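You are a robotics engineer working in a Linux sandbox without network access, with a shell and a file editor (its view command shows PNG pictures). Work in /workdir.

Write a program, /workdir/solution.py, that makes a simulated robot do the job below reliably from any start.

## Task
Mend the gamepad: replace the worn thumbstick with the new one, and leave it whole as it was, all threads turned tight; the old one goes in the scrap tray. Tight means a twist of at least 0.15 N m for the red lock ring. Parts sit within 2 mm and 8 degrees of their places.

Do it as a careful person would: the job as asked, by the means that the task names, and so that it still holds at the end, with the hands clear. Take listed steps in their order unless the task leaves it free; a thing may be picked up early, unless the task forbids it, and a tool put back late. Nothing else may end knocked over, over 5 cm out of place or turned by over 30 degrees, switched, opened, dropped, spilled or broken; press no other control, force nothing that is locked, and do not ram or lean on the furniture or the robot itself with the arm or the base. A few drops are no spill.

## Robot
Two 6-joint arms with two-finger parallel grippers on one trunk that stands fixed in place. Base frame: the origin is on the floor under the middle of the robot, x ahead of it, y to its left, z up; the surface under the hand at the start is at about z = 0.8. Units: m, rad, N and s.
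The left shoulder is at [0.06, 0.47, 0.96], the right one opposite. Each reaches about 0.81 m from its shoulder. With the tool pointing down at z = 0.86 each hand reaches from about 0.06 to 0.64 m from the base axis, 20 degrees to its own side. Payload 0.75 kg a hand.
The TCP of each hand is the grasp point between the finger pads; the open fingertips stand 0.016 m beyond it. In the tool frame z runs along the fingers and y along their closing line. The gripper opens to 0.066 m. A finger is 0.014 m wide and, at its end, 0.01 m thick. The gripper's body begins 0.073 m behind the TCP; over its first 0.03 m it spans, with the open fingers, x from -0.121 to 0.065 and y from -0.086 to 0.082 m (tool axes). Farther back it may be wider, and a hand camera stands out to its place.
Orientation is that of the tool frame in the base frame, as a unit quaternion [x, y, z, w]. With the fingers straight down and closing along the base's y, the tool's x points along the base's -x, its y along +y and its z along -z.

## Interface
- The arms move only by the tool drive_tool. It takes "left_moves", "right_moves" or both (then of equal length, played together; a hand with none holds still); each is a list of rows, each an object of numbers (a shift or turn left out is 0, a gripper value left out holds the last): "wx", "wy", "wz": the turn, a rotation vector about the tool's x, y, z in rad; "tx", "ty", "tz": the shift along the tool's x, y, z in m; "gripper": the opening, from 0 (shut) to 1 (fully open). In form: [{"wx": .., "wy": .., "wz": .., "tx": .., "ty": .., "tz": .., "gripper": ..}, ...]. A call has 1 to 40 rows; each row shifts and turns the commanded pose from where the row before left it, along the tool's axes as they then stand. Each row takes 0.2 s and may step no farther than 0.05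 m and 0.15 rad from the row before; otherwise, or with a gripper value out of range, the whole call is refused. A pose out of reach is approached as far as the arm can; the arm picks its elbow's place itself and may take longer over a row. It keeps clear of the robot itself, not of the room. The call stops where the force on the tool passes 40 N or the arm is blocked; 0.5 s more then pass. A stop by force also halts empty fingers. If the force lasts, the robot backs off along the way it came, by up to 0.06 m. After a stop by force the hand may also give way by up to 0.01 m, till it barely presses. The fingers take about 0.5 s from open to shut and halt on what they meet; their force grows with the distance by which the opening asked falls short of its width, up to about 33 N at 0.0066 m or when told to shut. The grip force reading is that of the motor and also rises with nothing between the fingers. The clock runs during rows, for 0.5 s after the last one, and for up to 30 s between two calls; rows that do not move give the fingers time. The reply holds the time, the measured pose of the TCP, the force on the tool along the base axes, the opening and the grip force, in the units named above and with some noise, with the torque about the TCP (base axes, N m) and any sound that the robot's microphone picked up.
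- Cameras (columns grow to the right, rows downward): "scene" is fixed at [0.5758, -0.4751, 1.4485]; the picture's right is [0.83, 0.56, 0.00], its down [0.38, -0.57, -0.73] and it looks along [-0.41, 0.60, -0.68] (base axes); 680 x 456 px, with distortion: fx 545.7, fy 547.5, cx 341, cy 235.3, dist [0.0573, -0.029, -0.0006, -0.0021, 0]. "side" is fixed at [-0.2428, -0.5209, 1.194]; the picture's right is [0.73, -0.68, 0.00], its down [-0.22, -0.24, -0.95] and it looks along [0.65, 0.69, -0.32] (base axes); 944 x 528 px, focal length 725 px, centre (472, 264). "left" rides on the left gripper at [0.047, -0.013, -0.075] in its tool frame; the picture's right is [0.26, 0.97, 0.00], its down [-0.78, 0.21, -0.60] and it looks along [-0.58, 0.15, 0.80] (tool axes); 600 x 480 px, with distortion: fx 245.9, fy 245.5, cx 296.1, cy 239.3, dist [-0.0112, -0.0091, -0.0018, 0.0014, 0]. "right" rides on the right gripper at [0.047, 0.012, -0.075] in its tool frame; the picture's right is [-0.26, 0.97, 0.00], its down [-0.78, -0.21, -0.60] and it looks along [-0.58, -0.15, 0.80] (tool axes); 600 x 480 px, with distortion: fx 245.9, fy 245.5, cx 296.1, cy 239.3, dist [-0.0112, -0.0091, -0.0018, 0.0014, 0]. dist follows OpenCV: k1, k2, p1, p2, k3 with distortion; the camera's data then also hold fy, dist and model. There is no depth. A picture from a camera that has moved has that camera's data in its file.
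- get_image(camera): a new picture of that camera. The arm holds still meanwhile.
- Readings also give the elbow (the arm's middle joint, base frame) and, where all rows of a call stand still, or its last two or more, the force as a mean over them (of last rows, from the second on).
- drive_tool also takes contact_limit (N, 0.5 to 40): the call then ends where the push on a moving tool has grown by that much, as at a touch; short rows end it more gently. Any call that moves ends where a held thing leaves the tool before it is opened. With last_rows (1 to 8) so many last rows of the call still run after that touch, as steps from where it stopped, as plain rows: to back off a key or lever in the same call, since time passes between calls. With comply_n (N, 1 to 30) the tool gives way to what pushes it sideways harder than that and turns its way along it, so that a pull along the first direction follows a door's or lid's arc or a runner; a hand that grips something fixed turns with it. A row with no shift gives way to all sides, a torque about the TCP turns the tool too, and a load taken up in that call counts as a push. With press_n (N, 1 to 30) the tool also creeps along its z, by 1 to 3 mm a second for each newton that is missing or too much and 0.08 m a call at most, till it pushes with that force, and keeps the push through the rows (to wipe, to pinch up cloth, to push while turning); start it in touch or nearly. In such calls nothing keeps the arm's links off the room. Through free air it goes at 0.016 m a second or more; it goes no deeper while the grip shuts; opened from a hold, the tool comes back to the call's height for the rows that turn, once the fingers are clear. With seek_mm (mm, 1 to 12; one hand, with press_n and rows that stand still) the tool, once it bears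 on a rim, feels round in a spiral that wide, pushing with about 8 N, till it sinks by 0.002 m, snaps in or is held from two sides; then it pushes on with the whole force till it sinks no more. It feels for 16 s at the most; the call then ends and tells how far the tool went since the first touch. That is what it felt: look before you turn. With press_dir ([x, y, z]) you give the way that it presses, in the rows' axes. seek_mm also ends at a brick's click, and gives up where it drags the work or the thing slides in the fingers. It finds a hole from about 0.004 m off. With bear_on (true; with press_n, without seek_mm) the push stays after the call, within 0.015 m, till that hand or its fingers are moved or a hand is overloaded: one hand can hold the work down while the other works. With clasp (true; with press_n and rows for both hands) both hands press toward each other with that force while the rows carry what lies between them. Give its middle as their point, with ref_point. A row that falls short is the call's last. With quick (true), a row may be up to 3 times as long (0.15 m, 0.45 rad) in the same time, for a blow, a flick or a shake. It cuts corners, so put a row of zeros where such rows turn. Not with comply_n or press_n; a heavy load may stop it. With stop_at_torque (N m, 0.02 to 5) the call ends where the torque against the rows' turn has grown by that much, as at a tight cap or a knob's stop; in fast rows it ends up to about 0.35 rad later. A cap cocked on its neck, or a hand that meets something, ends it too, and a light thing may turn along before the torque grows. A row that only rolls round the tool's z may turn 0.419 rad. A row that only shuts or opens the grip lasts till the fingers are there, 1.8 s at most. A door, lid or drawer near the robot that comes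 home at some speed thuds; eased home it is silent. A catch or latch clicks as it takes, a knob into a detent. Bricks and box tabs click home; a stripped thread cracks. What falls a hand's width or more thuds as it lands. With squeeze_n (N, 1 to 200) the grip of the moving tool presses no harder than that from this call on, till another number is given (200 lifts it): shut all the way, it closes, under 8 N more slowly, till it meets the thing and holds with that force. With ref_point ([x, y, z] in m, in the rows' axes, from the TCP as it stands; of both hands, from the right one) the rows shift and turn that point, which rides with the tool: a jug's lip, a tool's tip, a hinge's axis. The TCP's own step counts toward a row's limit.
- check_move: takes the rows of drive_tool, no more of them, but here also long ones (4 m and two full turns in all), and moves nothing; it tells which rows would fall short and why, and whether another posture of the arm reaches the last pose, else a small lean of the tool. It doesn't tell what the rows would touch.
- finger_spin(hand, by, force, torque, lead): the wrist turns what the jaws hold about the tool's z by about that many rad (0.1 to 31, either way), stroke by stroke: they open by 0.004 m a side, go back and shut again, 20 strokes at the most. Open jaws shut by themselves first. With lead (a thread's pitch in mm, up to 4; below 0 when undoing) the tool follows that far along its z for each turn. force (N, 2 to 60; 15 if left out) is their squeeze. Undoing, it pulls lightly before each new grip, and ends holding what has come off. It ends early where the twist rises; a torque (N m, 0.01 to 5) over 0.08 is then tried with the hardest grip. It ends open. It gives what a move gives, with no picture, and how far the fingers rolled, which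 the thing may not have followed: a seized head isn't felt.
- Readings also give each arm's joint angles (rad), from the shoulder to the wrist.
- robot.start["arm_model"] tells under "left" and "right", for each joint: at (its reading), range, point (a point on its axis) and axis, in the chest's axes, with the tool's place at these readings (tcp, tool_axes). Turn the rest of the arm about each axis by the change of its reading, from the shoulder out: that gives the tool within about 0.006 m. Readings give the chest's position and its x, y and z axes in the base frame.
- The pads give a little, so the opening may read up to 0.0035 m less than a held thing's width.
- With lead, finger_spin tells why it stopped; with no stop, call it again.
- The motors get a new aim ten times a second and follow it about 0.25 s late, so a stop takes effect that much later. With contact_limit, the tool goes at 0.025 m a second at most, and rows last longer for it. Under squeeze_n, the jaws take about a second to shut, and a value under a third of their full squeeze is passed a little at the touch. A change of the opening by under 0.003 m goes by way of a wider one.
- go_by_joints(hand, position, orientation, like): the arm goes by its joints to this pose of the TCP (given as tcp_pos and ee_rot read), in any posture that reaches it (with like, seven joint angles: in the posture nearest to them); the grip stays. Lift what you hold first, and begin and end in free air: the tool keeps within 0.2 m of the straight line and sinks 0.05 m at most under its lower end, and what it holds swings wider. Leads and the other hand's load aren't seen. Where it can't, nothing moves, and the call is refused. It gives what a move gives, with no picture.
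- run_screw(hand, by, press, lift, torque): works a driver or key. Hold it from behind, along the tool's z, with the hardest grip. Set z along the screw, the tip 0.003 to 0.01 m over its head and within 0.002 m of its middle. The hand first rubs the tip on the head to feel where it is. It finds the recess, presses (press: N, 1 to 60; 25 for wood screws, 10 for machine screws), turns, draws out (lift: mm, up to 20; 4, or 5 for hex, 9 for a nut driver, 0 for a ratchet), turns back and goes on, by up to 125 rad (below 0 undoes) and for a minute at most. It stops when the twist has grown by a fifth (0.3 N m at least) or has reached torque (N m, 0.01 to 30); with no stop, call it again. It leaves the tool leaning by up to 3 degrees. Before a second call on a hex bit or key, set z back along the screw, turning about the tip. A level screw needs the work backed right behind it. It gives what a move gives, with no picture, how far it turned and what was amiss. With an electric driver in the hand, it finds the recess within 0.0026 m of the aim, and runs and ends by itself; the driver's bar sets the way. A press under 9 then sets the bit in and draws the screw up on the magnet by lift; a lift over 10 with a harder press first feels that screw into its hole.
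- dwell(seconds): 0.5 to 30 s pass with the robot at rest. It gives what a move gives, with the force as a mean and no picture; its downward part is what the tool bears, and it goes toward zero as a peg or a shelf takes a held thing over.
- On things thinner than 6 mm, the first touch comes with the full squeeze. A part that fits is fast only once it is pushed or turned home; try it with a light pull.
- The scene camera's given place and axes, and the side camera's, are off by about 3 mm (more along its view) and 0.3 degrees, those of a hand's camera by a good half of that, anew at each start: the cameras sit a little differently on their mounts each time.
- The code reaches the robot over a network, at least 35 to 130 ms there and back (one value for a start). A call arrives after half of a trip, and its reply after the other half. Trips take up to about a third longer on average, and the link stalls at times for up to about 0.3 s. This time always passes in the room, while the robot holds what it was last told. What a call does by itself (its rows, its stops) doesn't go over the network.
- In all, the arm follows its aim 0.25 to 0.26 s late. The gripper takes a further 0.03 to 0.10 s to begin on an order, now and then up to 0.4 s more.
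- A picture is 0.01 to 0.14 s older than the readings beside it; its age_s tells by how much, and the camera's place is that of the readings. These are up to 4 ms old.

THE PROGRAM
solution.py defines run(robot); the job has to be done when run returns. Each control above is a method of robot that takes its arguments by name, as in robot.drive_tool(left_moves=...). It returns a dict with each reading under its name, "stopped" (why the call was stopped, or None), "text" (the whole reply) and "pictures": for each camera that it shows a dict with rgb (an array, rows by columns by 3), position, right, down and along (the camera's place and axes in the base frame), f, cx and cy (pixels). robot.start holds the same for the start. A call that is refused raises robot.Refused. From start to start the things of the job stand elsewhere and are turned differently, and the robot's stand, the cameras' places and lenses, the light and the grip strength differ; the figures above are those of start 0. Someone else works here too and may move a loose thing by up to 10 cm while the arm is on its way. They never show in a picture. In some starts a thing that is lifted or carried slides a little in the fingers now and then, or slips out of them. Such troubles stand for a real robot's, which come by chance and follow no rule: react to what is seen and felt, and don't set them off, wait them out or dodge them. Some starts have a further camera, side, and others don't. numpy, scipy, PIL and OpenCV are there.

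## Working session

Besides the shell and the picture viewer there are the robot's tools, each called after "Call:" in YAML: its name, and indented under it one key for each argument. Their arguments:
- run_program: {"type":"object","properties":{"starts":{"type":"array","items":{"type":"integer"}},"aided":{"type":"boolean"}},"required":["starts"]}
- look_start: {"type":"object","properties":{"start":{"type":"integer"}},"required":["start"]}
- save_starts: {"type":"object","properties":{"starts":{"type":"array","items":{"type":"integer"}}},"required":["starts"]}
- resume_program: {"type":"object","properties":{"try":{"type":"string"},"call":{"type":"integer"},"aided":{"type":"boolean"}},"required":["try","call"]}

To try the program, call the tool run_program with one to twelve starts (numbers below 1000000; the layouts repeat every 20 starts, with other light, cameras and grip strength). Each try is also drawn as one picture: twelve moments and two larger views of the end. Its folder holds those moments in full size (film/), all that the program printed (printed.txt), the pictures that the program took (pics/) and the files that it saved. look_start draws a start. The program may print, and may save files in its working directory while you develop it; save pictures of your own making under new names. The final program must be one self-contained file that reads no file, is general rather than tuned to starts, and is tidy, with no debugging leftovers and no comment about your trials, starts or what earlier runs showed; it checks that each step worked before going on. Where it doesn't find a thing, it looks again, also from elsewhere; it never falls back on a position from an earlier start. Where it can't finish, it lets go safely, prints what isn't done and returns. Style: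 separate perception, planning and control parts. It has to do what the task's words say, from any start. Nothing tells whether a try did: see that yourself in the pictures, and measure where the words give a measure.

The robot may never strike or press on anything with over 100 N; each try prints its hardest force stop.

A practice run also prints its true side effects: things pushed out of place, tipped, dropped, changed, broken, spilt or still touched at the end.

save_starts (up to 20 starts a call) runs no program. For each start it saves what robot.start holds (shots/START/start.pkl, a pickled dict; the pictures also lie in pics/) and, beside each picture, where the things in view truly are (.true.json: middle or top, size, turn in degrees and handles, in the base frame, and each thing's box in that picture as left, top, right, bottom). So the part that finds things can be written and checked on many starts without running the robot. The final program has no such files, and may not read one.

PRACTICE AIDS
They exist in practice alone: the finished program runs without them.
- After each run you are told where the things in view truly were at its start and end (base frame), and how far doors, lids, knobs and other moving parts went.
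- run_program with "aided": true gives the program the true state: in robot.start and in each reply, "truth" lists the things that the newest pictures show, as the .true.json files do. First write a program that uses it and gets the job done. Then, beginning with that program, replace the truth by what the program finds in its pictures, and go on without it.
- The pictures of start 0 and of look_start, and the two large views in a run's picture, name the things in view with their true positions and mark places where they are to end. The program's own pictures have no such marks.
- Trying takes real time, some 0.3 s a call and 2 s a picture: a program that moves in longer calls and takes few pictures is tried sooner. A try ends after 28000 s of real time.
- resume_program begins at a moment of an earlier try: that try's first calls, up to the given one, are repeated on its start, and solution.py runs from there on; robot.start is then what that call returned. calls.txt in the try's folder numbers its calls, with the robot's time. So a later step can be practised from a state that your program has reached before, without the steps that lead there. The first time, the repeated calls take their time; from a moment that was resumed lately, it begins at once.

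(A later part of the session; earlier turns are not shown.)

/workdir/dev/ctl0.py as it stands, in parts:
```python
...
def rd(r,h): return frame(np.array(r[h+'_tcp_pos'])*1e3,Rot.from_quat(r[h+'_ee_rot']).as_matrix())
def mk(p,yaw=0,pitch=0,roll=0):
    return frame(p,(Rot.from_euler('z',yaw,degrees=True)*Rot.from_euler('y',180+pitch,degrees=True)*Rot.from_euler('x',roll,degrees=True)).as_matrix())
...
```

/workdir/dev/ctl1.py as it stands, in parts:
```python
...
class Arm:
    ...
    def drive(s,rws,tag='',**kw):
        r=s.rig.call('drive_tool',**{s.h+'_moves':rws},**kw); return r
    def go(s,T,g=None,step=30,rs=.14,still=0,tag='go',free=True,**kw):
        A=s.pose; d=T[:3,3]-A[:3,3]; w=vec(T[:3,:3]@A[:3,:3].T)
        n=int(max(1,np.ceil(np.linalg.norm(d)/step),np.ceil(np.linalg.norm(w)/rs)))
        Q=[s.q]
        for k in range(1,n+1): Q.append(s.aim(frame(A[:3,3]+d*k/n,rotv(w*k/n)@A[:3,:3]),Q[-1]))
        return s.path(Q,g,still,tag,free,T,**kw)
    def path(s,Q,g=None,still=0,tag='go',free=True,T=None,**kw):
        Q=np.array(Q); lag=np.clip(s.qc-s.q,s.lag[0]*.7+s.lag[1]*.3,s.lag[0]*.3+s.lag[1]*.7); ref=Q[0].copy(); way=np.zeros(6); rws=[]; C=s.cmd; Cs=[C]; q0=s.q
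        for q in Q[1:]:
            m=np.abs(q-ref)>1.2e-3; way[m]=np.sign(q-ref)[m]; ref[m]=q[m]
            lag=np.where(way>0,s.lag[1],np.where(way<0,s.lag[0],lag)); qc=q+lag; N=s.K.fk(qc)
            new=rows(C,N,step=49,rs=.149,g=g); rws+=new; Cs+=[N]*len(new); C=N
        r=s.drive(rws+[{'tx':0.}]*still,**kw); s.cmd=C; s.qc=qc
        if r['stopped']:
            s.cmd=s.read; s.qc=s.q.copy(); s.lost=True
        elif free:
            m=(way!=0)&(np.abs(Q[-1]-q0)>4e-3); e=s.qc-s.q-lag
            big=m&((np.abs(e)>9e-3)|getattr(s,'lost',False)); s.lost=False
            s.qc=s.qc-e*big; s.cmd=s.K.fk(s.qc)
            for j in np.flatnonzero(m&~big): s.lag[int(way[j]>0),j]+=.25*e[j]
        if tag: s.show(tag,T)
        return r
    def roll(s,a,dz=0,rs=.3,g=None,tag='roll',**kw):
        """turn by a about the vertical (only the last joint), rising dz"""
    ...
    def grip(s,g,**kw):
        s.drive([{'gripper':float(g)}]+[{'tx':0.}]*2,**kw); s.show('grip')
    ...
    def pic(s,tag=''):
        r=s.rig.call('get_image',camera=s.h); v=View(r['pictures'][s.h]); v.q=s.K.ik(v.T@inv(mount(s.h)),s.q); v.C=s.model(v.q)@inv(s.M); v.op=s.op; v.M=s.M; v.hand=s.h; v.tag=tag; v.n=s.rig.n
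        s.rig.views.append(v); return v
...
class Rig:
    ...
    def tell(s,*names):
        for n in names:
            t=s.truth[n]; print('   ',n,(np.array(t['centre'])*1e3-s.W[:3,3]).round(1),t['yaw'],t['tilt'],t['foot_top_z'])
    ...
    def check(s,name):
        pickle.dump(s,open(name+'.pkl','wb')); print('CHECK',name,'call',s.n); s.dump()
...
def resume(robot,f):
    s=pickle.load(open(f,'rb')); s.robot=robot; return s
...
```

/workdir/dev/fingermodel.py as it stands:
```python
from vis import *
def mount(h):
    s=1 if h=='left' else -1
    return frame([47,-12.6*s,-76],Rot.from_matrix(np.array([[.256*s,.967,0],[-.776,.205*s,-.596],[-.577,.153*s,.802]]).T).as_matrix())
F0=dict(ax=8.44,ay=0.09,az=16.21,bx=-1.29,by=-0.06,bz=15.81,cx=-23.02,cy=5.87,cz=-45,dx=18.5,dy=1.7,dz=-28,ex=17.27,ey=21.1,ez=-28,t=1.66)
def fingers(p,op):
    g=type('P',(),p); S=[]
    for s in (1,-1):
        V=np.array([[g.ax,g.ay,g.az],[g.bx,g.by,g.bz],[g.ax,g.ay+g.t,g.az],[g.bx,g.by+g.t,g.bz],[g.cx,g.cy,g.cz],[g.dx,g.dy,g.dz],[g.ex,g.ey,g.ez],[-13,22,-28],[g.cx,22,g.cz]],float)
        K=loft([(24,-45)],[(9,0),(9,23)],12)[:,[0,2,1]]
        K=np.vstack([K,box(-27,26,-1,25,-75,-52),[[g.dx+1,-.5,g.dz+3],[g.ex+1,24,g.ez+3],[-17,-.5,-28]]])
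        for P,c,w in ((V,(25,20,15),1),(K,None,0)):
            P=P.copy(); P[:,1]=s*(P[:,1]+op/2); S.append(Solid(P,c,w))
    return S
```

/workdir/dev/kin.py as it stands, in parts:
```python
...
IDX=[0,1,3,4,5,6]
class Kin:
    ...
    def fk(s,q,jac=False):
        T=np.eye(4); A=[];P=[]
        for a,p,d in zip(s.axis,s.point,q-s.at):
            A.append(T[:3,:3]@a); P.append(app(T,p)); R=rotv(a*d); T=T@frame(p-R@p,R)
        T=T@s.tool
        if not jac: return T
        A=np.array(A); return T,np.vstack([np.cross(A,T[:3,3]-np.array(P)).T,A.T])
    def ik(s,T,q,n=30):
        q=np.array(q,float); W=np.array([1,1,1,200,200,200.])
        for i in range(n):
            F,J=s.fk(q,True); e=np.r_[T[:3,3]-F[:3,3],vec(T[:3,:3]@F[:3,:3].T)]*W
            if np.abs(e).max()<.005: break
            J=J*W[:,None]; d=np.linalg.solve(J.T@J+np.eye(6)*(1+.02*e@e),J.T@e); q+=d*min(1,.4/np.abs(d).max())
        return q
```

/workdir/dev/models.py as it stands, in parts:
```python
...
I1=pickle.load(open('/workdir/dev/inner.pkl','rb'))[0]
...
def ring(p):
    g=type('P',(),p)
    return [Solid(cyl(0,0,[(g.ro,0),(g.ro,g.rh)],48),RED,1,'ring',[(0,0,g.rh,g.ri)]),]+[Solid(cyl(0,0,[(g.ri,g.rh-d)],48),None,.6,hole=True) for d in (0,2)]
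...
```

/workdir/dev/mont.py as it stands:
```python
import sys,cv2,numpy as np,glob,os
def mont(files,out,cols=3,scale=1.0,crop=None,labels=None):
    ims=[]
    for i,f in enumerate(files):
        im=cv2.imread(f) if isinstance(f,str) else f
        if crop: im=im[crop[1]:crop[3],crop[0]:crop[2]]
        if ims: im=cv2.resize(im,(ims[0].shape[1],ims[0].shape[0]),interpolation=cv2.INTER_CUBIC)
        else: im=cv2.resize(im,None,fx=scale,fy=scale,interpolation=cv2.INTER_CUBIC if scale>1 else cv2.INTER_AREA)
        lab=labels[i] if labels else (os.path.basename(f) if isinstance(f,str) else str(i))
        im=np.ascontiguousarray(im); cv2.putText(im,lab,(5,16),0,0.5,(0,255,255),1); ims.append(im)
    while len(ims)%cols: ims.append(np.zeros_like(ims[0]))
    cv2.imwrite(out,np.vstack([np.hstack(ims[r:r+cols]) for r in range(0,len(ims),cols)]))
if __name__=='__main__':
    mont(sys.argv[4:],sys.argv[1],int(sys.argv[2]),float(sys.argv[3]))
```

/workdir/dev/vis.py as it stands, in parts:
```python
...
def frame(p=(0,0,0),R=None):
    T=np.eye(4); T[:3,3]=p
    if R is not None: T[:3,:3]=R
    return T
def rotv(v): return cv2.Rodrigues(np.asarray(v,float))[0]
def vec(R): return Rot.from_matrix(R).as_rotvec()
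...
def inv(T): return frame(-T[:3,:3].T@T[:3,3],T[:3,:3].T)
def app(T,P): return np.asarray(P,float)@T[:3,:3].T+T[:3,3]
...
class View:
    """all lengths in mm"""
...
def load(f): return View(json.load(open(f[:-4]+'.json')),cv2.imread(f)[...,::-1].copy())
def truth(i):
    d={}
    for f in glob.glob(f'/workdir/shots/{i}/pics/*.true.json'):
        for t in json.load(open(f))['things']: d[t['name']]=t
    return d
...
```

Call:
run_program:
  starts: [0,3]
  aided: true

```text
start 0: the program ran to its end; ended at 204 s after 161 calls; force stops 0; side effects: none; picture: runs/021_start0/film.png
truly, at the start (base frame, m): new thumbstick middle [0.384, 0.216, 0.82], turned 3.0 degrees; red lock ring middle [0.363, 0.121, 0.835], turned -90.0 degrees; black oval cover middle [0.363, 0.095, 0.837], turned -90.0 degrees; worn thumbstick middle [0.363, 0.121, 0.836], turned -90.0 degrees; pad scrap top [0.332, -0.153, 0.804], turned -90.0 degrees; spare part block middle [0.325, -0.057, 0.806], turned -90.0 degrees; scrap tray middle [0.332, -0.153, 0.811], turned -90.0 degrees; white gamepad middle [0.367, 0.095, 0.826], turned -90.0 degrees; repair card middle [0.444, -0.117, 0.85], turned -97.0 degrees; white trackball middle [0.47, 0.285, 0.818], turned -114.0 degrees; blue parts tray middle [0.47, 0.285, 0.808], turned -114.0 degrees; kitchen scale tare button middle [0.564, 0.335, 0.819], slid to -0.0 (shut 0.0, open 0.002); grey resin ball cup middle [0.67, 0.22, 0.806], turned -90.0 degrees; steel parts dish middle [0.6, -0.13, 0.821], turned -90.0 degrees; kitchen scale middle [0.65, 0.39, 0.809], turned -90.0 degrees; cell tester key middle [0.688, 0.092, 0.818], slid to -0.0 (shut 0.0, open 0.002)
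truly, at the end (base frame, m): new thumbstick middle [0.384, 0.216, 0.82], turned 3.0 degrees; red lock ring middle [0.363, 0.121, 0.835], turned -90.0 degrees; black oval cover middle [0.363, 0.095, 0.837], turned -90.0 degrees; worn thumbstick middle [0.363, 0.121, 0.836], turned -90.0 degrees; pad scrap top [0.332, -0.153, 0.804], turned -90.0 degrees; white gamepad middle [0.367, 0.095, 0.826], turned -90.0 degrees; spare part block middle [0.325, -0.057, 0.806], turned -90.0 degrees; white trackball middle [0.47, 0.285, 0.818], turned -114.0 degrees; blue parts tray middle [0.47, 0.285, 0.808], turned -114.0 degrees; scrap tray middle [0.332, -0.153, 0.811], turned -90.0 degrees; repair card middle [0.444, -0.117, 0.85], turned -97.0 degrees; kitchen scale tare button middle [0.564, 0.335, 0.819], slid to -0.0 (shut 0.0, open 0.002); cell tester key middle [0.688, 0.092, 0.818], slid to -0.0 (shut 0.0, open 0.002); grey resin ball cup middle [0.67, 0.22, 0.806], turned -90.0 degrees; white battery cell middle [0.679, 0.0, 0.807], turned -90.0 degrees; steel parts dish middle [0.6, -0.13, 0.821], turned -90.0 degrees
truly, parts that move: kitchen scale tare button slides from 0 (shut) to 2 (open) mm: -0 at the start, -0 to -0 on the way, -0 at the end; cell tester key slides from 0 (shut) to 2 (open) mm: -0 at the start, -0 to -0 on the way, -0 at the end

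start 3: the program ran to its end; ended at 197 s after 161 calls; force stops 0; side effects: none; picture: runs/021_start3/film.png
truly, at the start (base frame, m): new thumbstick middle [0.387, 0.081, 0.82], turned 93.0 degrees; red lock ring middle [0.413, 0.221, 0.835], turned -90.0 degrees; black oval cover middle [0.413, 0.195, 0.837], turned -90.0 degrees; worn thumbstick middle [0.413, 0.221, 0.836], turned -90.0 degrees; pad scrap top [0.382, -0.053, 0.804], turned -90.0 degrees; spare part block middle [0.375, 0.043, 0.806], turned -90.0 degrees; scrap tray middle [0.382, -0.053, 0.811], turned -90.0 degrees; repair card middle [0.499, -0.013, 0.85], turned -92.0 degrees; white gamepad middle [0.417, 0.195, 0.826], turned -90.0 degrees; white trackball middle [0.52, 0.374, 0.818], turned -118.0 degrees; blue parts tray middle [0.52, 0.374, 0.808], turned -118.0 degrees; steel parts dish middle [0.65, -0.03, 0.821], turned -90.0 degrees; kitchen scale tare button middle [0.614, 0.435, 0.819], slid to -0.0 (shut 0.0, open 0.002)
truly, at the end (base frame, m): new thumbstick middle [0.387, 0.081, 0.82], turned 93.0 degrees; red lock ring middle [0.413, 0.221, 0.835], turned -90.0 degrees; black oval cover middle [0.413, 0.195, 0.837], turned -90.0 degrees; worn thumbstick middle [0.413, 0.221, 0.836], turned -90.0 degrees; pad scrap top [0.382, -0.053, 0.804], turned -90.0 degrees; white gamepad middle [0.417, 0.195, 0.826], turned -90.0 degrees; white trackball middle [0.52, 0.374, 0.818], turned -118.0 degrees; blue parts tray middle [0.52, 0.374, 0.808], turned -118.0 degrees; spare part block middle [0.375, 0.043, 0.806], turned -90.0 degrees; scrap tray middle [0.382, -0.053, 0.811], turned -90.0 degrees; repair card middle [0.499, -0.013, 0.85],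 turned -92.0 degrees; kitchen scale tare button middle [0.614, 0.435, 0.819], slid to -0.0 (shut 0.0, open 0.002); grey resin ball cup middle [0.72, 0.32, 0.806], turned -90.0 degrees; cell tester key middle [0.738, 0.192, 0.818], slid to -0.0 (shut 0.0, open 0.002); white battery cell middle [0.729, 0.1, 0.807], turned -90.0 degrees; cell tester middle [0.76, 0.22, 0.814], turned -90.0 degrees
truly, parts that move: kitchen scale tare button slides from 0 (shut) to 2 (open) mm: -0 at the start, -0 to -0 on the way, -0 at the end; cell tester key slides from 0 (shut) to 2 (open) mm: -0 at the start, -0 to -0 on the way, -0 at the end
```

```bash
cd /workdir/dev; cat > t15.py <<'E'
from ctl1 import *
for run in ('021_start0','021_start3'):
    K,log=pickle.load(open(f'../runs/{run}/servo.pkl','rb'))['left']; h='left'
    q=K.at; QC=[];Q=[];QR=[]
    for T,jig,n,r in log:
        qr=np.array(r[h+'_joint angles'])[IDX]; QR.append(qr); Q.append(K.ik(rd(r,h),qr)); QC.append(K.ik(T,qr))
    QC,Q,QR=map(np.array,(QC,Q,QR)); print(run,'q-qr',((Q-QR)*1e3).mean(0).round(1),((Q-QR)*1e3).std(0).round(1))
    lag=(QC-Q)*1e3
    for k in range(60,84): print(k,log[k][2],'dqc',np.round((QC[k]-QC[k-1])*1e3).astype(int),'dq',np.round((Q[k]-Q[k-1])*1e3).astype(int),'lag',np.round(lag[k]).astype(int),np.round((QC[k]-QR[k])*1e3).astype(int),log[k][3]['left_ft_force'])
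    def play(p,j):
        lo,hi,cr=p; out=[]; q=Q[0,j]*1e3
        for k in range(1,len(Q)):
            l=np.clip(QC[k,j]*1e3-Q[k-1,j]*1e3,lo,hi); l=(lo+hi)/2+(l-(lo+hi)/2)*(1-cr); out.append(lag[k,j]-l)
        return np.array(out)
    for sl in (slice(0,50),slice(50,None)):
        res=[]
        for j in range(6):
            r=least_squares(lambda p:play(p,j)[sl],[lag[:,j].min()*.7,lag[:,j].max()*.7,.03]); res.append(r.fun); print(j+1,r.x.round(2),r.fun.std().round(2),end=' | ')
        J=K.fk(Q[0],True)[1]; print('\n pos sd',(J[:3]@np.array(res)/1e3).std(1).round(2))
E
python t15.py
```

```text
021_start0 q-qr [-0.4 -0.3  0.6 -0.2 -0.5 -0.1] [0.7 0.9 1.2 0.9 1.4 1.2]
60 3 dqc [-2  4 -1  0 -3 -2] dq [ 0 -1  1  0 -1  1] lag [ 1 -6  3  4 -4  0] [ 1 -7  6  3 -5 -1] [-0.8, 1.6, -1.2]
61 3 dqc [-1  1  4  0 -5 -1] dq [-1  1  1  2 -6 -4] lag [ 1 -5  7  2 -3  3] [ 0 -6  7  3 -4  0] [2.7, -3.4, 1.0]
62 3 dqc [ 14   8 -31   0  22  14] dq [ 12   1 -24   0  23  12] lag [ 2  2  0  2 -4  5] [ 2  0  2  3 -5  5] [-5.7, 6.5, -1.9]
63 3 dqc [-3  0  3  0 -3 -3] dq [ 1  2 -2 -2  2 -3] lag [-2  0  5  4 -9  5] [-1 -1  5  3 -8  5] [-2.1, 2.0, 1.1]
64 3 dqc [-2 -3  8  0 -5 -2] dq [ -2   0   5   2 -10  -7] lag [-2 -3  7  2 -4  9] [-2 -3  8  3 -5  6] [2.9, -1.8, 2.0]
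65 3 dqc [-3 -1  4  0 -3 -3] dq [-1  0  4 -2 -1  5] lag [-3 -4  8  4 -6  1] [-3 -4  9  3 -6  2] [0.5, -1.0, 0.1]
66 3 dqc [ 1 13 -9  0 -4  1] dq [-1  6  0  2 -8 -4] lag [-2  3 -1  2 -2  6] [-2  3  0  3 -3  6] [-1.3, 1.8, 0.7]
67 3 dqc [  9 -16  27   0 -11   9] dq [  3  -1  22  -1 -11  12] lag [  4 -13   4   3  -2   3] [  3 -14   4   3  -4   2] [2.5, -4.2, -0.1]
68 3 dqc [ 1 -2 -2  0  3  1] dq [0 0 0 0 4 0] lag [  5 -14   3   3  -3   4] [  4 -15   3   3  -3   3] [0.3, 0.6, -2.7]
69 3 dqc [-6  6 -7  0  1 -6] dq [-1 -1  1 -2 -4 -1] lag [ 0 -7 -6  5  2 -1] [-1 -9 -2  5  0 -1] [-2.6, 2.6, -2.0]
70 7 dqc [ 10  16 -44   0  28   9] dq [  6   8 -49   1  32   6] lag [ 4  1 -1  4 -2  3] [ 2  2 -3  5  0  2] [-4.7, 6.8, -1.7]
71 3 dqc [-2 -5  5  0  0 -2] dq [ 0  0  0  0  0 -1] lag [ 2 -4  4  4 -2  2] [ 0 -3  2  5  0  2] [0.3, -0.1, 1.3]
72 3 dqc [-5  0  9  0 -9 -5] dq [-1 -1  9 -2 -9 -6] lag [-2 -3  4  6 -2  3] [-1 -3  5  5 -3  5] [3.2, -2.3, 1.7]
73 3 dqc [-2 -2  1  0  1 -2] dq [-3  0 -1  2  2 -4] lag [-1 -6  7  4 -3  5] [-1 -5  6  5 -2  3] [-0.2, 1.5, -0.6]
74 3 dqc [-10   3 -10   0   7 -10] dq [-10   0   1   0   3 -11] lag [-1 -3 -4  4  1  7] [-1 -2 -4  5  0  6] [-1.7, 2.4, 0.4]
75 3 dqc [ -8  -7  17   0 -10  -8] dq [-7  0  3  0 -5 -4] lag [ -1 -10  10   4  -5   3] [ -1 -10   9   3  -5   3] [1.3, -2.1, -0.4]
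76 4 dqc [  4   8   8   0 -16   4] dq [  1   0  10  -1 -18   7] lag [ 2 -1  8  4 -3  1] [ 1 -1  9  3 -4  1] [1.9, -1.4, 1.2]
77 3 dqc [ -3 -10  15   0  -5  -3] dq [ 0  1 15  1 -8 -9] lag [ -1 -13   8   4   0   6] [ -2 -12   8   3   1   6] [3.8, -5.3, 1.4]
78 3 dqc [ -2   0 -16   0  16  -2] dq [-2 -2 -5 -2 13  4] lag [ -2 -11  -3   5   4   0] [ -3 -12  -1   5   1  -1] [3.9, -3.5, -0.5]
79 3 dqc [ 1 -1  4  0 -2  1] dq [ 0  1 -2  2  3 -4] lag [  0 -13   2   3  -2   5] [ -1 -13   2   3  -1   5] [4.5, -6.0, 0.0]
80 3 dqc [ 11  10 -53   0  43  11] dq [  7   0 -46   2  44   9] lag [ 5 -3 -5  1 -2  7] [ 3 -3 -6  3 -1  8] [-1.8, 3.0, -1.0]
81 3 dqc [ 0 -2 10  0 -9  0] dq [ 1  0  0 -1 -8  1] lag [ 4 -4  5  2 -2  6] [ 3 -5  4  3 -2  7] [2.5, -2.1, 1.5]
82 4 dqc [ 4 -2 10  0 -8  4] dq [ 3 -1  9  0 -8  6] lag [ 4 -5  6  2 -3  4] [ 4 -6  7  2 -6  4] [1.1, 0.9, 0.4]
83 4 dqc [-4 -2  8  0 -6 -4] dq [  0   0  13   0 -11  -3] lag [ 0 -8  1  2  2  3] [ 0 -9  3  2  1  2] [4.0, -4.7, 0.7]
1 [-5.81  4.79  0.34] 1.32 | 2 [-21.     8.83   0.04] 1.11 | 3 [-7.06  7.02 -0.01] 2.49 | 4 [ 2.58  4.09 -1.25] 0.77 | 5 [-7.76  4.67  0.37] 2.28 | 6 [-14.63   8.84   0.55] 1.97 | 
 pos sd [0.54 0.43 0.63]
1 [-3.23  2.81  0.24] 1.15 | 2 [-23.4    2.24   0.04] 1.12 | 3 [-3.9   9.53  0.32] 2.56 | 4 [3.48 3.48 1.04] 1.23 | 5 [-4.   -0.48  0.44] 2.72 | 6 [2.18 4.15 1.54] 2.98 | 
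 pos sd [0.47 0.53 0.63]
021_start3 q-qr [-0.6 -0.7  0.7 -0.2 -0.2 -0.3] [0.7 0.8 1.1 0.9 1.2 1.3]
60 3 dqc [-1  5 -2  0 -3 -1] dq [ 0  0  0  0  0 -5] lag [-3 -9  0  3  2  7] [ -3 -10   2   2   2   7] [-0.8, 0.4, -0.5]
61 3 dqc [-1  2  3  0 -5 -1] dq [ 0 -1  1 -1 -5  4] lag [-4 -7  2  5  1  2] [-4 -8  5  6  0  1] [0.7, -0.7, 0.5]
62 3 dqc [ 17   2 -20   0  19  17] dq [ 15   0 -11   3  17  16] lag [-2 -5 -7  2  2  3] [-2 -6 -7  1  3  1] [-2.8, 2.4, -2.6]
63 3 dqc [-3  1  1  0 -2 -3] dq [ 0  0 -1  0  1 -6] lag [-5 -4 -5  2 -1  6] [-5 -5 -4  1 -1  5] [-3.1, 1.9, -1.5]
64 3 dqc [-3 -1  6  0 -4 -3] dq [-6  0 -1  0  0 -2] lag [-2 -6  1  2 -5  4] [-3 -6  1  1 -3  4] [0.1, -0.6, 0.3]
65 3 dqc [-3  0  2  0 -2 -3] dq [-3 -2  2 -1 -7  2] lag [-2 -4  1  3 -1  0] [-4 -6  3  2 -2 -1] [-2.2, 1.3, -0.2]
66 3 dqc [ 2 12 -7  0 -6  2] dq [ 1  7 -2 -2 -5  1] lag [-1  1 -3  5 -1  0] [-2  1 -4  4 -1  1] [-6.2, 5.0, -0.6]
67 3 dqc [  6 -18  28   0 -10   6] dq [ 4  0 14  1 -5  4] lag [  1 -17  11   4  -6   3] [  1 -17  13   2  -6   2] [7.1, -3.9, 0.8]
68 3 dqc [ 1 -2 -1  0  3  1] dq [ 2  0  0  0  0 -2] lag [  0 -19  10   4  -3   6] [  0 -19   9   2  -3   5] [3.4, -2.9, -1.2]
69 3 dqc [-5  8 -9  0  2 -5] dq [ 0  0  0  0  0 -4] lag [ -5 -11   1   4  -1   5] [ -5 -11   0   2  -1   5] [-1.8, 0.5, -2.0]
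70 7 dqc [ 13  10 -34   0  24  13] dq [  7   0 -26   1  21  15] lag [ 2 -1 -8  3  1  4] [ 1  0 -8  2  4  1] [-0.6, 2.0, -0.3]
71 3 dqc [-3 -4  3  0  1 -3] dq [-1 -1  1  2 -2 -7] lag [ 0 -4 -6  1  4  8] [-1 -4 -5  2  4  6] [2.7, -1.1, -0.2]
72 3 dqc [-6  3  6  0 -8 -6] dq [-4  1 -1 -2 -2 -1] lag [-2 -2  1  3 -3  3] [-2 -2  1  2 -2  1] [-2.4, 2.8, -0.7]
73 3 dqc [-2 -2  0  0  2 -2] dq [ 0 -1  2 -1 -7 -2] lag [-4 -2 -1  4  6  3] [-4 -3  1  2  5  4] [1.3, -2.2, 1.0]
74 3 dqc [ -9   5 -14   0   9  -9] dq [ -9   3 -11   1  16 -12] lag [-4  0 -5  3 -1  7] [-5 -2 -2  2 -1  5] [-1.1, 0.5, 0.6]
75 3 dqc [-9 -4 11  0 -8 -9] dq [-11   0   0   1  -7  -8] lag [-2 -4  6  2 -2  6] [-4 -6  7  2 -3  5] [2.0, -1.1, 2.1]
76 4 dqc [  5   7  10   0 -17   5] dq [  1   2  10  -1 -20   7] lag [2 1 6 3 1 4] [1 0 8 2 0 1] [2.0, -1.0, 3.3]
77 3 dqc [-5 -8 11  0 -3 -5] dq [-1  0 11  1 -3 -4] lag [-3 -7  6  2  1  2] [-4 -9  7  2 -1  1] [1.7, -2.4, 1.2]
78 3 dqc [ -2   0 -16   0  16  -2] dq [-3  1 -7  0 19 -6] lag [-1 -8 -3  2 -1  6] [-2 -9 -2  2 -1  5] [-2.9, 1.3, -1.3]
79 3 dqc [ 1 -2  4  0 -2  1] dq [ 1  0 -1 -2  0  7] lag [-1 -9  2  4 -4  0] [ -1 -11   2   2  -3   0] [-3.2, 0.9, -0.6]
80 3 dqc [ 15   3 -42   0  39  15] dq [ 14   0 -37   0  37  14] lag [ 0 -7 -3  4 -2  2] [ 0 -8 -3  2 -1  3] [-3.6, 3.2, -2.6]
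81 3 dqc [-1 -1  9  0 -8 -1] dq [ 0  0  1  1 -4  2] lag [ 0 -7  6  3 -6 -1] [-1 -9  8  2 -7  0] [0.5, -0.6, 0.9]
82 4 dqc [ 3 -2 11  0 -8  3] dq [  1   1   9   5 -13  -3] lag [  2 -10   8  -1  -1   5] [  1 -11   8  -1  -1   4] [0.7, -1.1, -0.8]
83 4 dqc [-5 -1  5  0 -5 -5] dq [ 1 -1  7 -7 -5 -3] lag [ -4 -10   6   5  -1   3] [ -4 -12   6   4  -1   3] [2.2, -1.1, 0.2]
1 [-4.52  2.66  0.11] 0.98 | 2 [-23.28   3.29   0.05] 1.19 | 3 [-7.28 11.42  0.13] 1.39 | 4 [0.82 2.74 0.53] 0.84 | 5 [-12.3    2.73   0.51] 1.57 | 6 [-11.29   5.12   0.42] 1.54 | 
 pos sd [0.37 0.41 0.53]
1 [-3.92  0.3  -0.01] 1.07 | 2 [-21.81   0.51   0.01] 1.22 | 3 [-6.53  8.29  0.21] 2.07 | 4 [1.12 4.41 0.48] 1.38 | 5 [-11.54   9.43   0.81] 2.72 | 6 [5.36 1.56 0.82] 3.09 | 
 pos sd [0.44 0.41 0.56]
```

```bash
cd /workdir; python - <<'E'
s=open('dev/ctl1.py').read()
s=s.replace("big=m&((np.abs(e)>9e-3)|getattr(s,'lost',False))","big=m&((np.abs(e)>30e-3)|getattr(s,'lost',False))")
open('dev/ctl1.py','w').write(s)
E
cat > solution.py <<'E'
import sys; sys.path.insert(0,'/workdir/dev')
from plan0 import *
RING=ring(dict(ro=22.35,rh=8.2,ri=10.6))
def run(robot):
    R=resume(robot,'/workdir/runs/020_start0/stroke.pkl'); L=R.arms['left']; o=R.W[:3,3]; Pd=R.Pd
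    L.roll(.1); L.grip(.85); c=o+[.8,25.5,0]
    print(L.q)
    for k in range(4):
        L.go(mk(c+[0,0,54],-170),tag=''); L.go(mk(c+[0,0,54],-50),tag=''); L.go(mk(c+[0,0,54],70),tag=''); L.go(mk(c+[0,0,50.5],70)); L.grip(0,squeeze_n=20)
        for i in range(4):
            r=L.roll(-1.05,dz=-.25,rs=.15,stop_at_torque=.15)
            if r['stopped']: break
        if r['stopped']: break
        L.grip(.85); L.pic(); R.tell('red lock ring')
    print(r['text'][:600]); L.pic(); R.tell('red lock ring','white gamepad'); R.check('tight')
    for i in range(16):
        q=L.q[5]; r=L.drive([{'wz':.02},{'wz':0.},{'wz':0.}]); print(i,round((L.q[5]-q)*1e3),L.Tq[2],r.get('heard',''),end='; ')
    L.pic(); R.tell('red lock ring','white gamepad')
    for i in range(6):
        q=L.q[5]; r=L.drive([{'wz':-.02},{'wz':0.},{'wz':0.}]); print(i,round((L.q[5]-q)*1e3),L.Tq[2],r.get('heard',''),end='; ')
E
```

```text
(no output)
```

Call:
resume_program:
  try: "020_start0"
  call: 303
  aided: true

```text
start 0: the program ran to its end; ended at 446 s after 56 calls; force stops 1, the hardest at 40 N; side effects: pad ring is still touched; picture: runs/022_start0/film.png
truly, at the start (base frame, m): new thumbstick middle [0.384, 0.216, 0.82], turned 3.0 degrees; red lock ring middle [0.363, 0.121, 0.835], turned -90.0 degrees; black oval cover middle [0.363, 0.095, 0.837], turned -90.0 degrees; worn thumbstick middle [0.363, 0.121, 0.836], turned -90.0 degrees; pad scrap top [0.332, -0.153, 0.804], turned -90.0 degrees; spare part block middle [0.325, -0.057, 0.806], turned -90.0 degrees; scrap tray middle [0.332, -0.153, 0.811], turned -90.0 degrees; white gamepad middle [0.367, 0.095, 0.826], turned -90.0 degrees; repair card middle [0.444, -0.117, 0.85], turned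 -97.0 degrees; white trackball middle [0.47, 0.285, 0.818], turned -114.0 degrees; blue parts tray middle [0.47, 0.285, 0.808], turned -114.0 degrees; kitchen scale tare button middle [0.564, 0.335, 0.819], slid to -0.0 (shut 0.0, open 0.002); grey resin ball cup middle [0.67, 0.22, 0.806], turned -90.0 degrees; steel parts dish middle [0.6, -0.13, 0.821], turned -90.0 degrees; kitchen scale middle [0.65, 0.39, 0.809], turned -90.0 degrees; cell tester key middle [0.688, 0.092, 0.818], slid to -0.0 (shut 0.0, open 0.002)
truly, at the end (base frame, m): new thumbstick middle [0.364, 0.12, 0.836], turned -95.0 degrees; red lock ring middle [0.364, 0.121, 0.835], turned -106.0 degrees; black oval cover middle [0.489, 0.147, 0.806], turned -90.0 degrees; worn thumbstick middle [0.325, -0.139, 0.814], turned -65.0 degrees; pad scrap top [0.333, -0.154, 0.804], turned -90.0 degrees; white gamepad middle [0.366, 0.094, 0.826], turned -93.0 degrees; spare part block middle [0.325, -0.057, 0.806], turned -90.0 degrees; white trackball middle [0.47, 0.285, 0.818], turned -114.0 degrees; blue parts tray middle [0.47, 0.285, 0.808], turned -114.0 degrees; repair card middle [0.444, -0.117, 0.85], turned -97.0 degrees; scrap tray middle [0.333, -0.154, 0.811], turned -90.0 degrees; kitchen scale tare button middle [0.564, 0.335, 0.819], slid to -0.0 (shut 0.0, open 0.002); grey resin ball cup middle [0.67, 0.22, 0.806], turned -90.0 degrees; cell tester key middle [0.688, 0.092, 0.818], slid to -0.0 (shut 0.0, open 0.002); top drawer middle [0.438, 0.03, 0.537], slid to 0.0 (shut 0.0, open 0.315); white battery cell middle [0.679, 0.0, 0.807], turned -90.0 degrees
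truly, parts that move: kitchen scale tare button slides from 0 (shut) to 2 (open) mm: -0 at the start, -0 to -0 on the way, -0 at the end; cell tester key slides from 0 (shut) to 2 (open) mm: -0 at the start, -0 to -0 on the way, -0 at the end; top drawer slides from 0 (shut) to 315 (open) mm: 0 at the start, 0 to 0 on the way, 0 at the end
F [-2.6  4.7  3.9] [ 0.23  0.   -0.02] op 43.1 19.0  {'stops so far': '1, the hardest at 40 N'}
325 l roll [ 0.6 26.1 52.7]  lag [ -5  29  -3  27 -10  -7] F [-3.2  2.9  1.5] [-0.07  0.09  0.04] op 43.1 19.0  {'stops so far': '1, the hardest at 40 N'}
326 l grip [ 0.5 26.  52.6]  lag [ -5  28  -2  27 -10   3] F [-0.9  1.5  1.4] [ 0.21  0.09 -0.07] op 56.9 0.0  {'stops so far': '1, the hardest at 40 N'}
    red lock ring [ 0. 26. 36.] 55.0 0 [0.832, 0.84]
331 l go [ 1.7 25.4 54.1] ('err', [0.9, -0.1, 3.6], [-0.2, -0.3, -0.0]) lag [ -9  31   3  29 -11   0] F [ 0.7 -1.2  3.1] [ 0.15  0.07 -0.04] op 56.9 0.1  {'stops so far': '1, the hardest at 40 N'}
332 l grip [ 0.5 25.9 52.6]  lag [ -9  29   1  25 -11   5] F [0.2 0.3 6.7] [0.2  0.09 0.  ] op 42.6 18.9  {'stops so far': '1, the hardest at 40 N'}
333 l roll [ 0.7 26.1 52.5]  lag [ -8  29   1  24 -17  -1] F [-4.2  6.   2.6] [-0.17 -0.1   0.09] op 42.6 19.4  {'stops so far': '1, the hardest at 40 N'}
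334 l roll [ 1.  26.3 51.9]  lag [ -7  29  -1  27 -17   0] F [-5.3  6.3  4.1] [-0.01 -0.2   0.05] op 42.6 19.7  {'stops so far': '1, the hardest at 40 N'}
335 l roll [ 0.9 26.2 51.8]  lag [ -5  29   0  27 -17   0] F [-1.9  1.2  0.1] [ 0.   -0.21 -0.12] op 42.6 19.6 stopped in row 6 (left hand): the torque grew by the amount asked; the commanded pose is now the measured one {'stops so far': '1, the hardest at 40 N'}
t: 418.7
left_tcp_pos: [0.3632, 0.1244, 0.8549]
left_ee_rot: [0.644, 0.764, -0.036, -0.008]
left_ft_force: [-1.9, 1.2, 0.1]
left_torque: [0.0, -0.21, -0.12]
left_opening: 0.0426
left_finger_force: 19.6
left_joint angles: [0.819, 0.499, 0.0, 1.559, 0.082, 1.091, -0.62]
left_elbow: [0.1926, 0.3231, 1.1935]
right_tcp_pos: [0.1944, -0.3802, 1.0292]
right_ee_rot: [0.07, 0.997, 0.001, -0.028]
right_ft_force: [0.1, 0.4, 0.2]
right_torque: [0.0, -0.01, 0.01]
right_opening: 0.0661
right_finger_force: 0.1
right_joint angles: [0.548, -0.634, 0.0, 2.232, 0.035, 1.588, 0.688]
right_elbow: [-0.0509, -0.5364
    red lock ring [ 1. 25. 35.] -99.0 0 [0.831, 0.84]
    white gamepad [ 4. -1. 26.] -92.0 0 [0.805, 0.847]
CHECK tight call 336
0 -6 0.02 ; 1 -14 0.0 ; 2 -1 0.22 ; 3 -10 0.24 ; 4 -15 0.37 ; 5 -20 0.34 ; 6 -26 0.35 ; 7 -25 0.26 ; 8 -8 0.36 ; 9 -20 0.38 ; 10 -7 0.5 ; 11 -23 0.52 ; 12 -14 0.56 ; 13 -23 0.49 ; 14 -30 0.42 ; 15 -11 0.5 ;     red lock ring [ 1. 26. 35.] -107.0 0 [0.831, 0.84]
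    white gamepad [ 3. -1. 26.] -93.0 0 [0.805, 0.847]
0 -3 0.39 ; 1 5 0.22 ; 2 -2 -0.01 ; 3 18 -0.06 ; 4 33 0.01 ; 5 19 -0.03 ;
```

```bash
cd /workdir; head -24 runs/022_start0/printed.txt | cut -c1-170 
```

```text
304 l roll [ 1.  25.6 49.1]  lag [   6   17    1    3  -12 -412] F [0.9 2.4 2.2] [-0.01 -0.02 -0.01] op 43.7 18.8  {'stops so far': '1, the hardest at 40 N'}
305 l grip [-1.2 23.4 49.3]  lag [   0   17    2    3  -12 -419] F [-3.1  4.   0.2] [-0.02 -0.14 -0.05] op 56.0 0.1  {'stops so far': '1, the hardest at 40 N'}
[ 0.83   0.513  1.545  0.069  1.101 -1.577]
309 l go [ 2.3 23.7 56.3] ('err', [1.5, -1.8, 5.8], [-0.5, -1.1, -0.4]) lag [-12  27   2  29  -4   4] F [ 0.9 -1.4  3.5] [ 0.08  0.07 -0.04] op 56.0 0.0  {'stops so far':
310 l grip [-0.3 23.9 55.2]  lag [-14  26   1  23 -10   7] F [-5.8  5.   2.6] [-0.06 -0.15 -0.03] op 42.5 19.2  {'stops so far': '1, the hardest at 40 N'}
311 l roll [-1.3 25.1 54.3]  lag [-13  27  -3  22 -17  -5] F [-6.1  5.4  5.3] [-0.12  0.01  0.07] op 42.5 18.8  {'stops so far': '1, the hardest at 40 N'}
312 l roll [-0.3 26.8 53.9]  lag [ -8  26  -2  24 -24  -1] F [-8.4  8.9  4.3] [-0.15 -0.03  0.13] op 42.6 19.5  {'stops so far': '1, the hardest at 40 N'}
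313 l roll [ 1.5 27.1 53.8]  lag [ -3  26  -2  25 -17  -2] F [-1.9  3.2  3. ] [0.12 0.22 0.08] op 42.5 19.6  {'stops so far': '1, the hardest at 40 N'}
314 l roll [ 1.7 26.4 53.5]  lag [ -4  25  -1  27 -11   4] F [-2.2  3.2  0.7] [ 0.11 -0.03 -0.01] op 42.6 19.5  {'stops so far': '1, the hardest at 40 N'}
315 l grip [ 1.6 26.2 53.4]  lag [ -4  24   1  25 -13   9] F [-1.9  2.   1.8] [ 0.08 -0.04 -0.02] op 57.0 0.0  {'stops so far': '1, the hardest at 40 N'}
    red lock ring [ 0. 26. 37.] -65.0 0 [0.833, 0.841]
320 l go [ 1.2 24.6 55.2] ('err', [0.4, -0.9, 4.7], [-0.4, -0.5, -0.3]) lag [-10  30   0  27  -7   4] F [ 0.8 -1.7  2.9] [ 0.16  0.06 -0.04] op 57.0 0.0  {'stops so far':
321 l grip [-0.2 25.3 53.9]  lag [-10  30  -4  23  -7   7] F [ 1.8 -3.1  5.5] [ 0.26  0.15 -0.03] op 43.1 18.9  {'stops so far': '1, the hardest at 40 N'}
322 l roll [ 0.2 25.7 53.4]  lag [ -9  28  -1  23 -15  -5] F [-4.5  5.7  6.5] [-0.12  0.01  0.09] op 43.1 19.2  {'stops so far': '1, the hardest at 40 N'}
323 l roll [ 0.7 26.2 53. ]  lag [ -7  28  -2  26 -17  -3] F [-1.1  1.6  7.3] [0.15 0.31 0.1 ] op 43.1 18.5  {'stops so far': '1, the hardest at 40 N'}
324 l roll [ 1.1 26.3 52.6]  lag [ -3  28  -2  26 -14   2] F [-2.6  4.7  3.9] [ 0.23  0.   -0.02] op 43.1 19.0  {'stops so far': '1, the hardest at 40 N'}
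325 l roll [ 0.6 26.1 52.7]  lag [ -5  29  -3  27 -10  -7] F [-3.2  2.9  1.5] [-0.07  0.09  0.04] op 43.1 19.0  {'stops so far': '1, the hardest at 40 N'}
326 l grip [ 0.5 26.  52.6]  lag [ -5  28  -2  27 -10   3] F [-0.9  1.5  1.4] [ 0.21  0.09 -0.07] op 56.9 0.0  {'stops so far': '1, the hardest at 40 N'}
    red lock ring [ 0. 26. 36.] 55.0 0 [0.832, 0.84]
331 l go [ 1.7 25.4 54.1] ('err', [0.9, -0.1, 3.6], [-0.2, -0.3, -0.0]) lag [ -9  31   3  29 -11   0] F [ 0.7 -1.2  3.1] [ 0.15  0.07 -0.04] op 56.9 0.1  {'stops so far':
332 l grip [ 0.5 25.9 52.6]  lag [ -9  29   1  25 -11   5] F [0.2 0.3 6.7] [0.2  0.09 0.  ] op 42.6 18.9  {'stops so far': '1, the hardest at 40 N'}
333 l roll [ 0.7 26.1 52.5]  lag [ -8  29   1  24 -17  -1] F [-4.2  6.   2.6] [-0.17 -0.1   0.09] op 42.6 19.4  {'stops so far': '1, the hardest at 40 N'}
334 l roll [ 1.  26.3 51.9]  lag [ -7  29  -1  27 -17   0] F [-5.3  6.3  4.1] [-0.01 -0.2   0.05] op 42.6 19.7  {'stops so far': '1, the hardest at 40 N'}
335 l roll [ 0.9 26.2 51.8]  lag [ -5  29   0  27 -17   0] F [-1.9  1.2  0.1] [ 0.   -0.21 -0.12] op 42.6 19.6 stopped in row 6 (left hand): the torque grew by the amount
```

```bash
cd /workdir/dev; python - <<'E'
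from ctl1 import *
S=pickle.load(open('../shots/0/start.pkl','rb'))
for h in ('left','right'):
    K=Kin(S,h); print(h,K.range.round(2).tolist())
    T,J=K.fk(np.zeros(6),True); print(T.round(3)); print(J[3:].T.round(4))
    Tc=np.eye(4); P=[]
    for a,p,d in zip(K.axis,K.point,-K.at):
        P.append(app(Tc,p)); R=rotv(a*d); Tc=Tc@frame(p-R@p,R)
    print(np.array(P).round(2))
for i in range(0,20,3):
    S=pickle.load(open(f'../shots/{i}/start.pkl','rb'))
    v=View(S['pictures']['left']); m=inv(rd(S,'left'))@v.T
    print(i,S['left_tcp_pos'],S['right_tcp_pos'],S['chest position'],m[:3,3].round(2),np.degrees(vec(m[:3,:3]@mount('left')[:3,:3].T)).round(2),list(S['pictures']),np.round(S['pictures']['scene']['position'],2))
print({k:(v if k!='rgb' else v.shape) for k,v in S['pictures']['left'].items()})
print(I1)
print(truth(0)['scrap tray'],truth(0)['spare part block'])
E
```

```text
left [[-3.05, 3.05], [-1.82, 1.22], [0.03, 3.11], [-3.05, 3.05], [-1.83, 2.2], [-3.05, 3.05]]
[[   1.       0.001   -0.001  119.541]
 [  -0.001    1.      -0.     469.884]
 [   0.001    0.       1.    1759.811]
 [   0.       0.       0.       1.   ]]
[[ 0.  0. -1.]
 [ 0.  1.  0.]
 [ 0.  1. -0.]
 [-0. -0. -1.]
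 [ 0.  1. -0.]
 [-0. -0. -1.]]
[[  59.99  469.89  912.1 ]
 [  59.99  469.89  960.1 ]
 [ 119.58  469.91 1260.09]
 [ 119.54  469.9  1460.05]
 [ 119.62  469.89 1560.09]
 [ 119.68  469.87 1664.8 ]]
right [[-3.05, 3.05], [-1.82, 1.22], [0.03, 3.11], [-3.05, 3.05], [-1.83, 2.2], [-3.05, 3.05]]
[[   1.      -0.001   -0.001  119.262]
 [   0.001    1.       0.    -470.144]
 [   0.001   -0.       1.    1759.816]
 [   0.       0.       0.       1.   ]]
[[ 0.  0.  1.]
 [ 0.  1.  0.]
 [ 0.  1.  0.]
 [-0.  0.  1.]
 [ 0.  1.  0.]
 [-0.  0.  1.]]
[[  59.81 -470.11  912.  ]
 [  59.81 -470.11  960.1 ]
 [ 119.35 -470.08 1260.07]
 [ 119.33 -470.13 1460.13]
 [ 119.31 -470.14 1560.09]
 [ 119.29 -470.13 1664.8 ]]
0 [0.3571, 0.2172, 1.0646] [0.2793, -0.0713, 1.0487] [-0.0001, -0.0001, 0.9601] [ 47.21 -13.02 -76.16] [-0.06 -0.05 -0.03] ['scene', 'right', 'left', 'side'] [ 0.58 -0.48  1.45]
3 [0.3221, 0.3387, 1.1372] [0.2883, -0.0003, 1.0207] [-0.0001, -0.0002, 0.96] [ 46.72 -12.89 -76.5 ] [ 0.07 -0.03  0.  ] ['scene', 'right', 'left', 'side'] [0.84 0.17 1.51]
6 [0.2727, 0.0959, 1.0583] [0.3098, -0.1697, 1.114] [-0.0, 0.0, 0.9599] [ 46.61 -12.97 -76.48] [-0.1  -0.01 -0.04] ['scene', 'right', 'left', 'side'] [-0.19  0.27  1.52]
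9 [0.3674, 0.2574, 1.0774] [0.3491, -0.0502, 1.0213] [-0.0001, -0.0001, 0.96] [ 47.39 -12.53 -76.07] [ 0.05  0.04 -0.03] ['scene', 'right', 'left', 'side'] [-0.08  0.44  1.55]
12 [0.3301, 0.1247, 1.0223] [0.3008, -0.1855, 1.1158] [-0.0, 0.0001, 0.9599] [ 47.66 -12.37 -76.67] [-0.02  0.16 -0.11] ['scene', 'right', 'left', 'side'] [-0.28  0.36  1.45]
15 [0.3007, 0.1861, 1.0997] [0.2787, -0.0767, 1.0906] [0.0, 0.0002, 0.9599] [ 47.21 -12.93 -75.86] [-0.07 -0.1  -0.04] ['scene', 'right', 'left', 'side'] [-0.16  0.45  1.4 ]
18 [0.3709, 0.1915, 1.0223] [0.3224, -0.1427, 1.0227] [-0.0, 0.0001, 0.96] [ 46.88 -12.11 -76.87] [-0.02 -0.09 -0.12] ['scene', 'right', 'left', 'side'] [-0.09  0.51  1.45]
{'position': array([0.325, 0.179, 1.1  ]), 'right': array([-0.254,  0.967,  0.013]), 'down': array([0.782, 0.198, 0.591]), 'along': array([ 0.569,  0.16 , -0.807]), 'f': 245.9, 'cx': 296.1, 'cy': 239.3, 'fy': 245.5, 'dist': array([-0.011, -0.009, -0.002,  0.001,  0.   ]), 'model': 'radial', 'age_s': 0.052, 'rgb': (480, 600, 3)}
{'px0': -59.75, 'px1': 67.8, 'py': 95.69, 'pz': 3.99, 'top': 31.11, 'bx0': -30.98, 'bx1': 54.8, 'by': 80.49, 'br': 32.44, 'fil': 5.71, 'seam': 18.82, 'gx': -29.84, 'gy': 62.9, 'gr': 19.81, 'gx2': 0.0, 'gy2': 53.66, 'gr2': 27.51, 'dx': 30.95, 'dy': 56.93, 'dl': 11.22, 'dw': 3.53, 'dz': 33.15, 'sx': 40.94, 'sy': 12.97, 'sl': 4.23, 'sw': 2.21, 'sz': 31.76, 'kx': 30.94, 'ky': -56.86, 'ko': 9.97, 'kr': 4.59, 'kz': 33.75, 'cr': 25.84, 'cl': 25.91, 'cz': 42.0, 'cz0': 31.11, 'capr': 9.67, 'capz': 54.8, 'capz0': 54.7, 'ballz': 33.0, 'ballr': 14.0, 'capy': 26.0, 'bally': -26.0, 'pegy': 89.12, 'pegx0': -25.89, 'pegx1': 22.03, 'pegxb': -37.41, 'pegxf': 61.33, 'pegyf': 15.99, 'pegr0': 5.92, 'pegr1': 5.83, 'pegz': 17.95, 'bo': 17.988, 'bi': 15.616, 'bz': 35.836, 'by_': 25.974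, 'bx_': -0.036, 'sl_': 8.7, 'sw_': 4.6, 'sz_': 23, 'hl': 6, 'hw': 2, 'hz': 21, 'rr': 22.875, 'rz_': 32.677, 'ry': -25.925, 'rx': -0.033, 'ballr_': 13.944, 'ballz_': 32.981}
{'name': 'scrap tray', 'centre': [0.332, -0.153, 0.811], 'size': [0.08, 0.075, 0.022], 'yaw': -90.0, 'tilt': 0, 'foot_top_z': [0.8, 0.822]} {'name': 'spare part block', 'centre': [0.325, -0.057, 0.806], 'size': [0.05, 0.05, 0.012], 'yaw': -90.0, 'tilt': 0, 'foot_top_z': [0.8, 0.812], 'box': [-19, -24, 55, 35]}
```

```bash
cd /workdir; python dev/mont.py pics/a.png 5 0.55 $(for i in $(seq 0 19); do echo shots/$i/pics/*scene.png; done)
```

```text
(no output)
```

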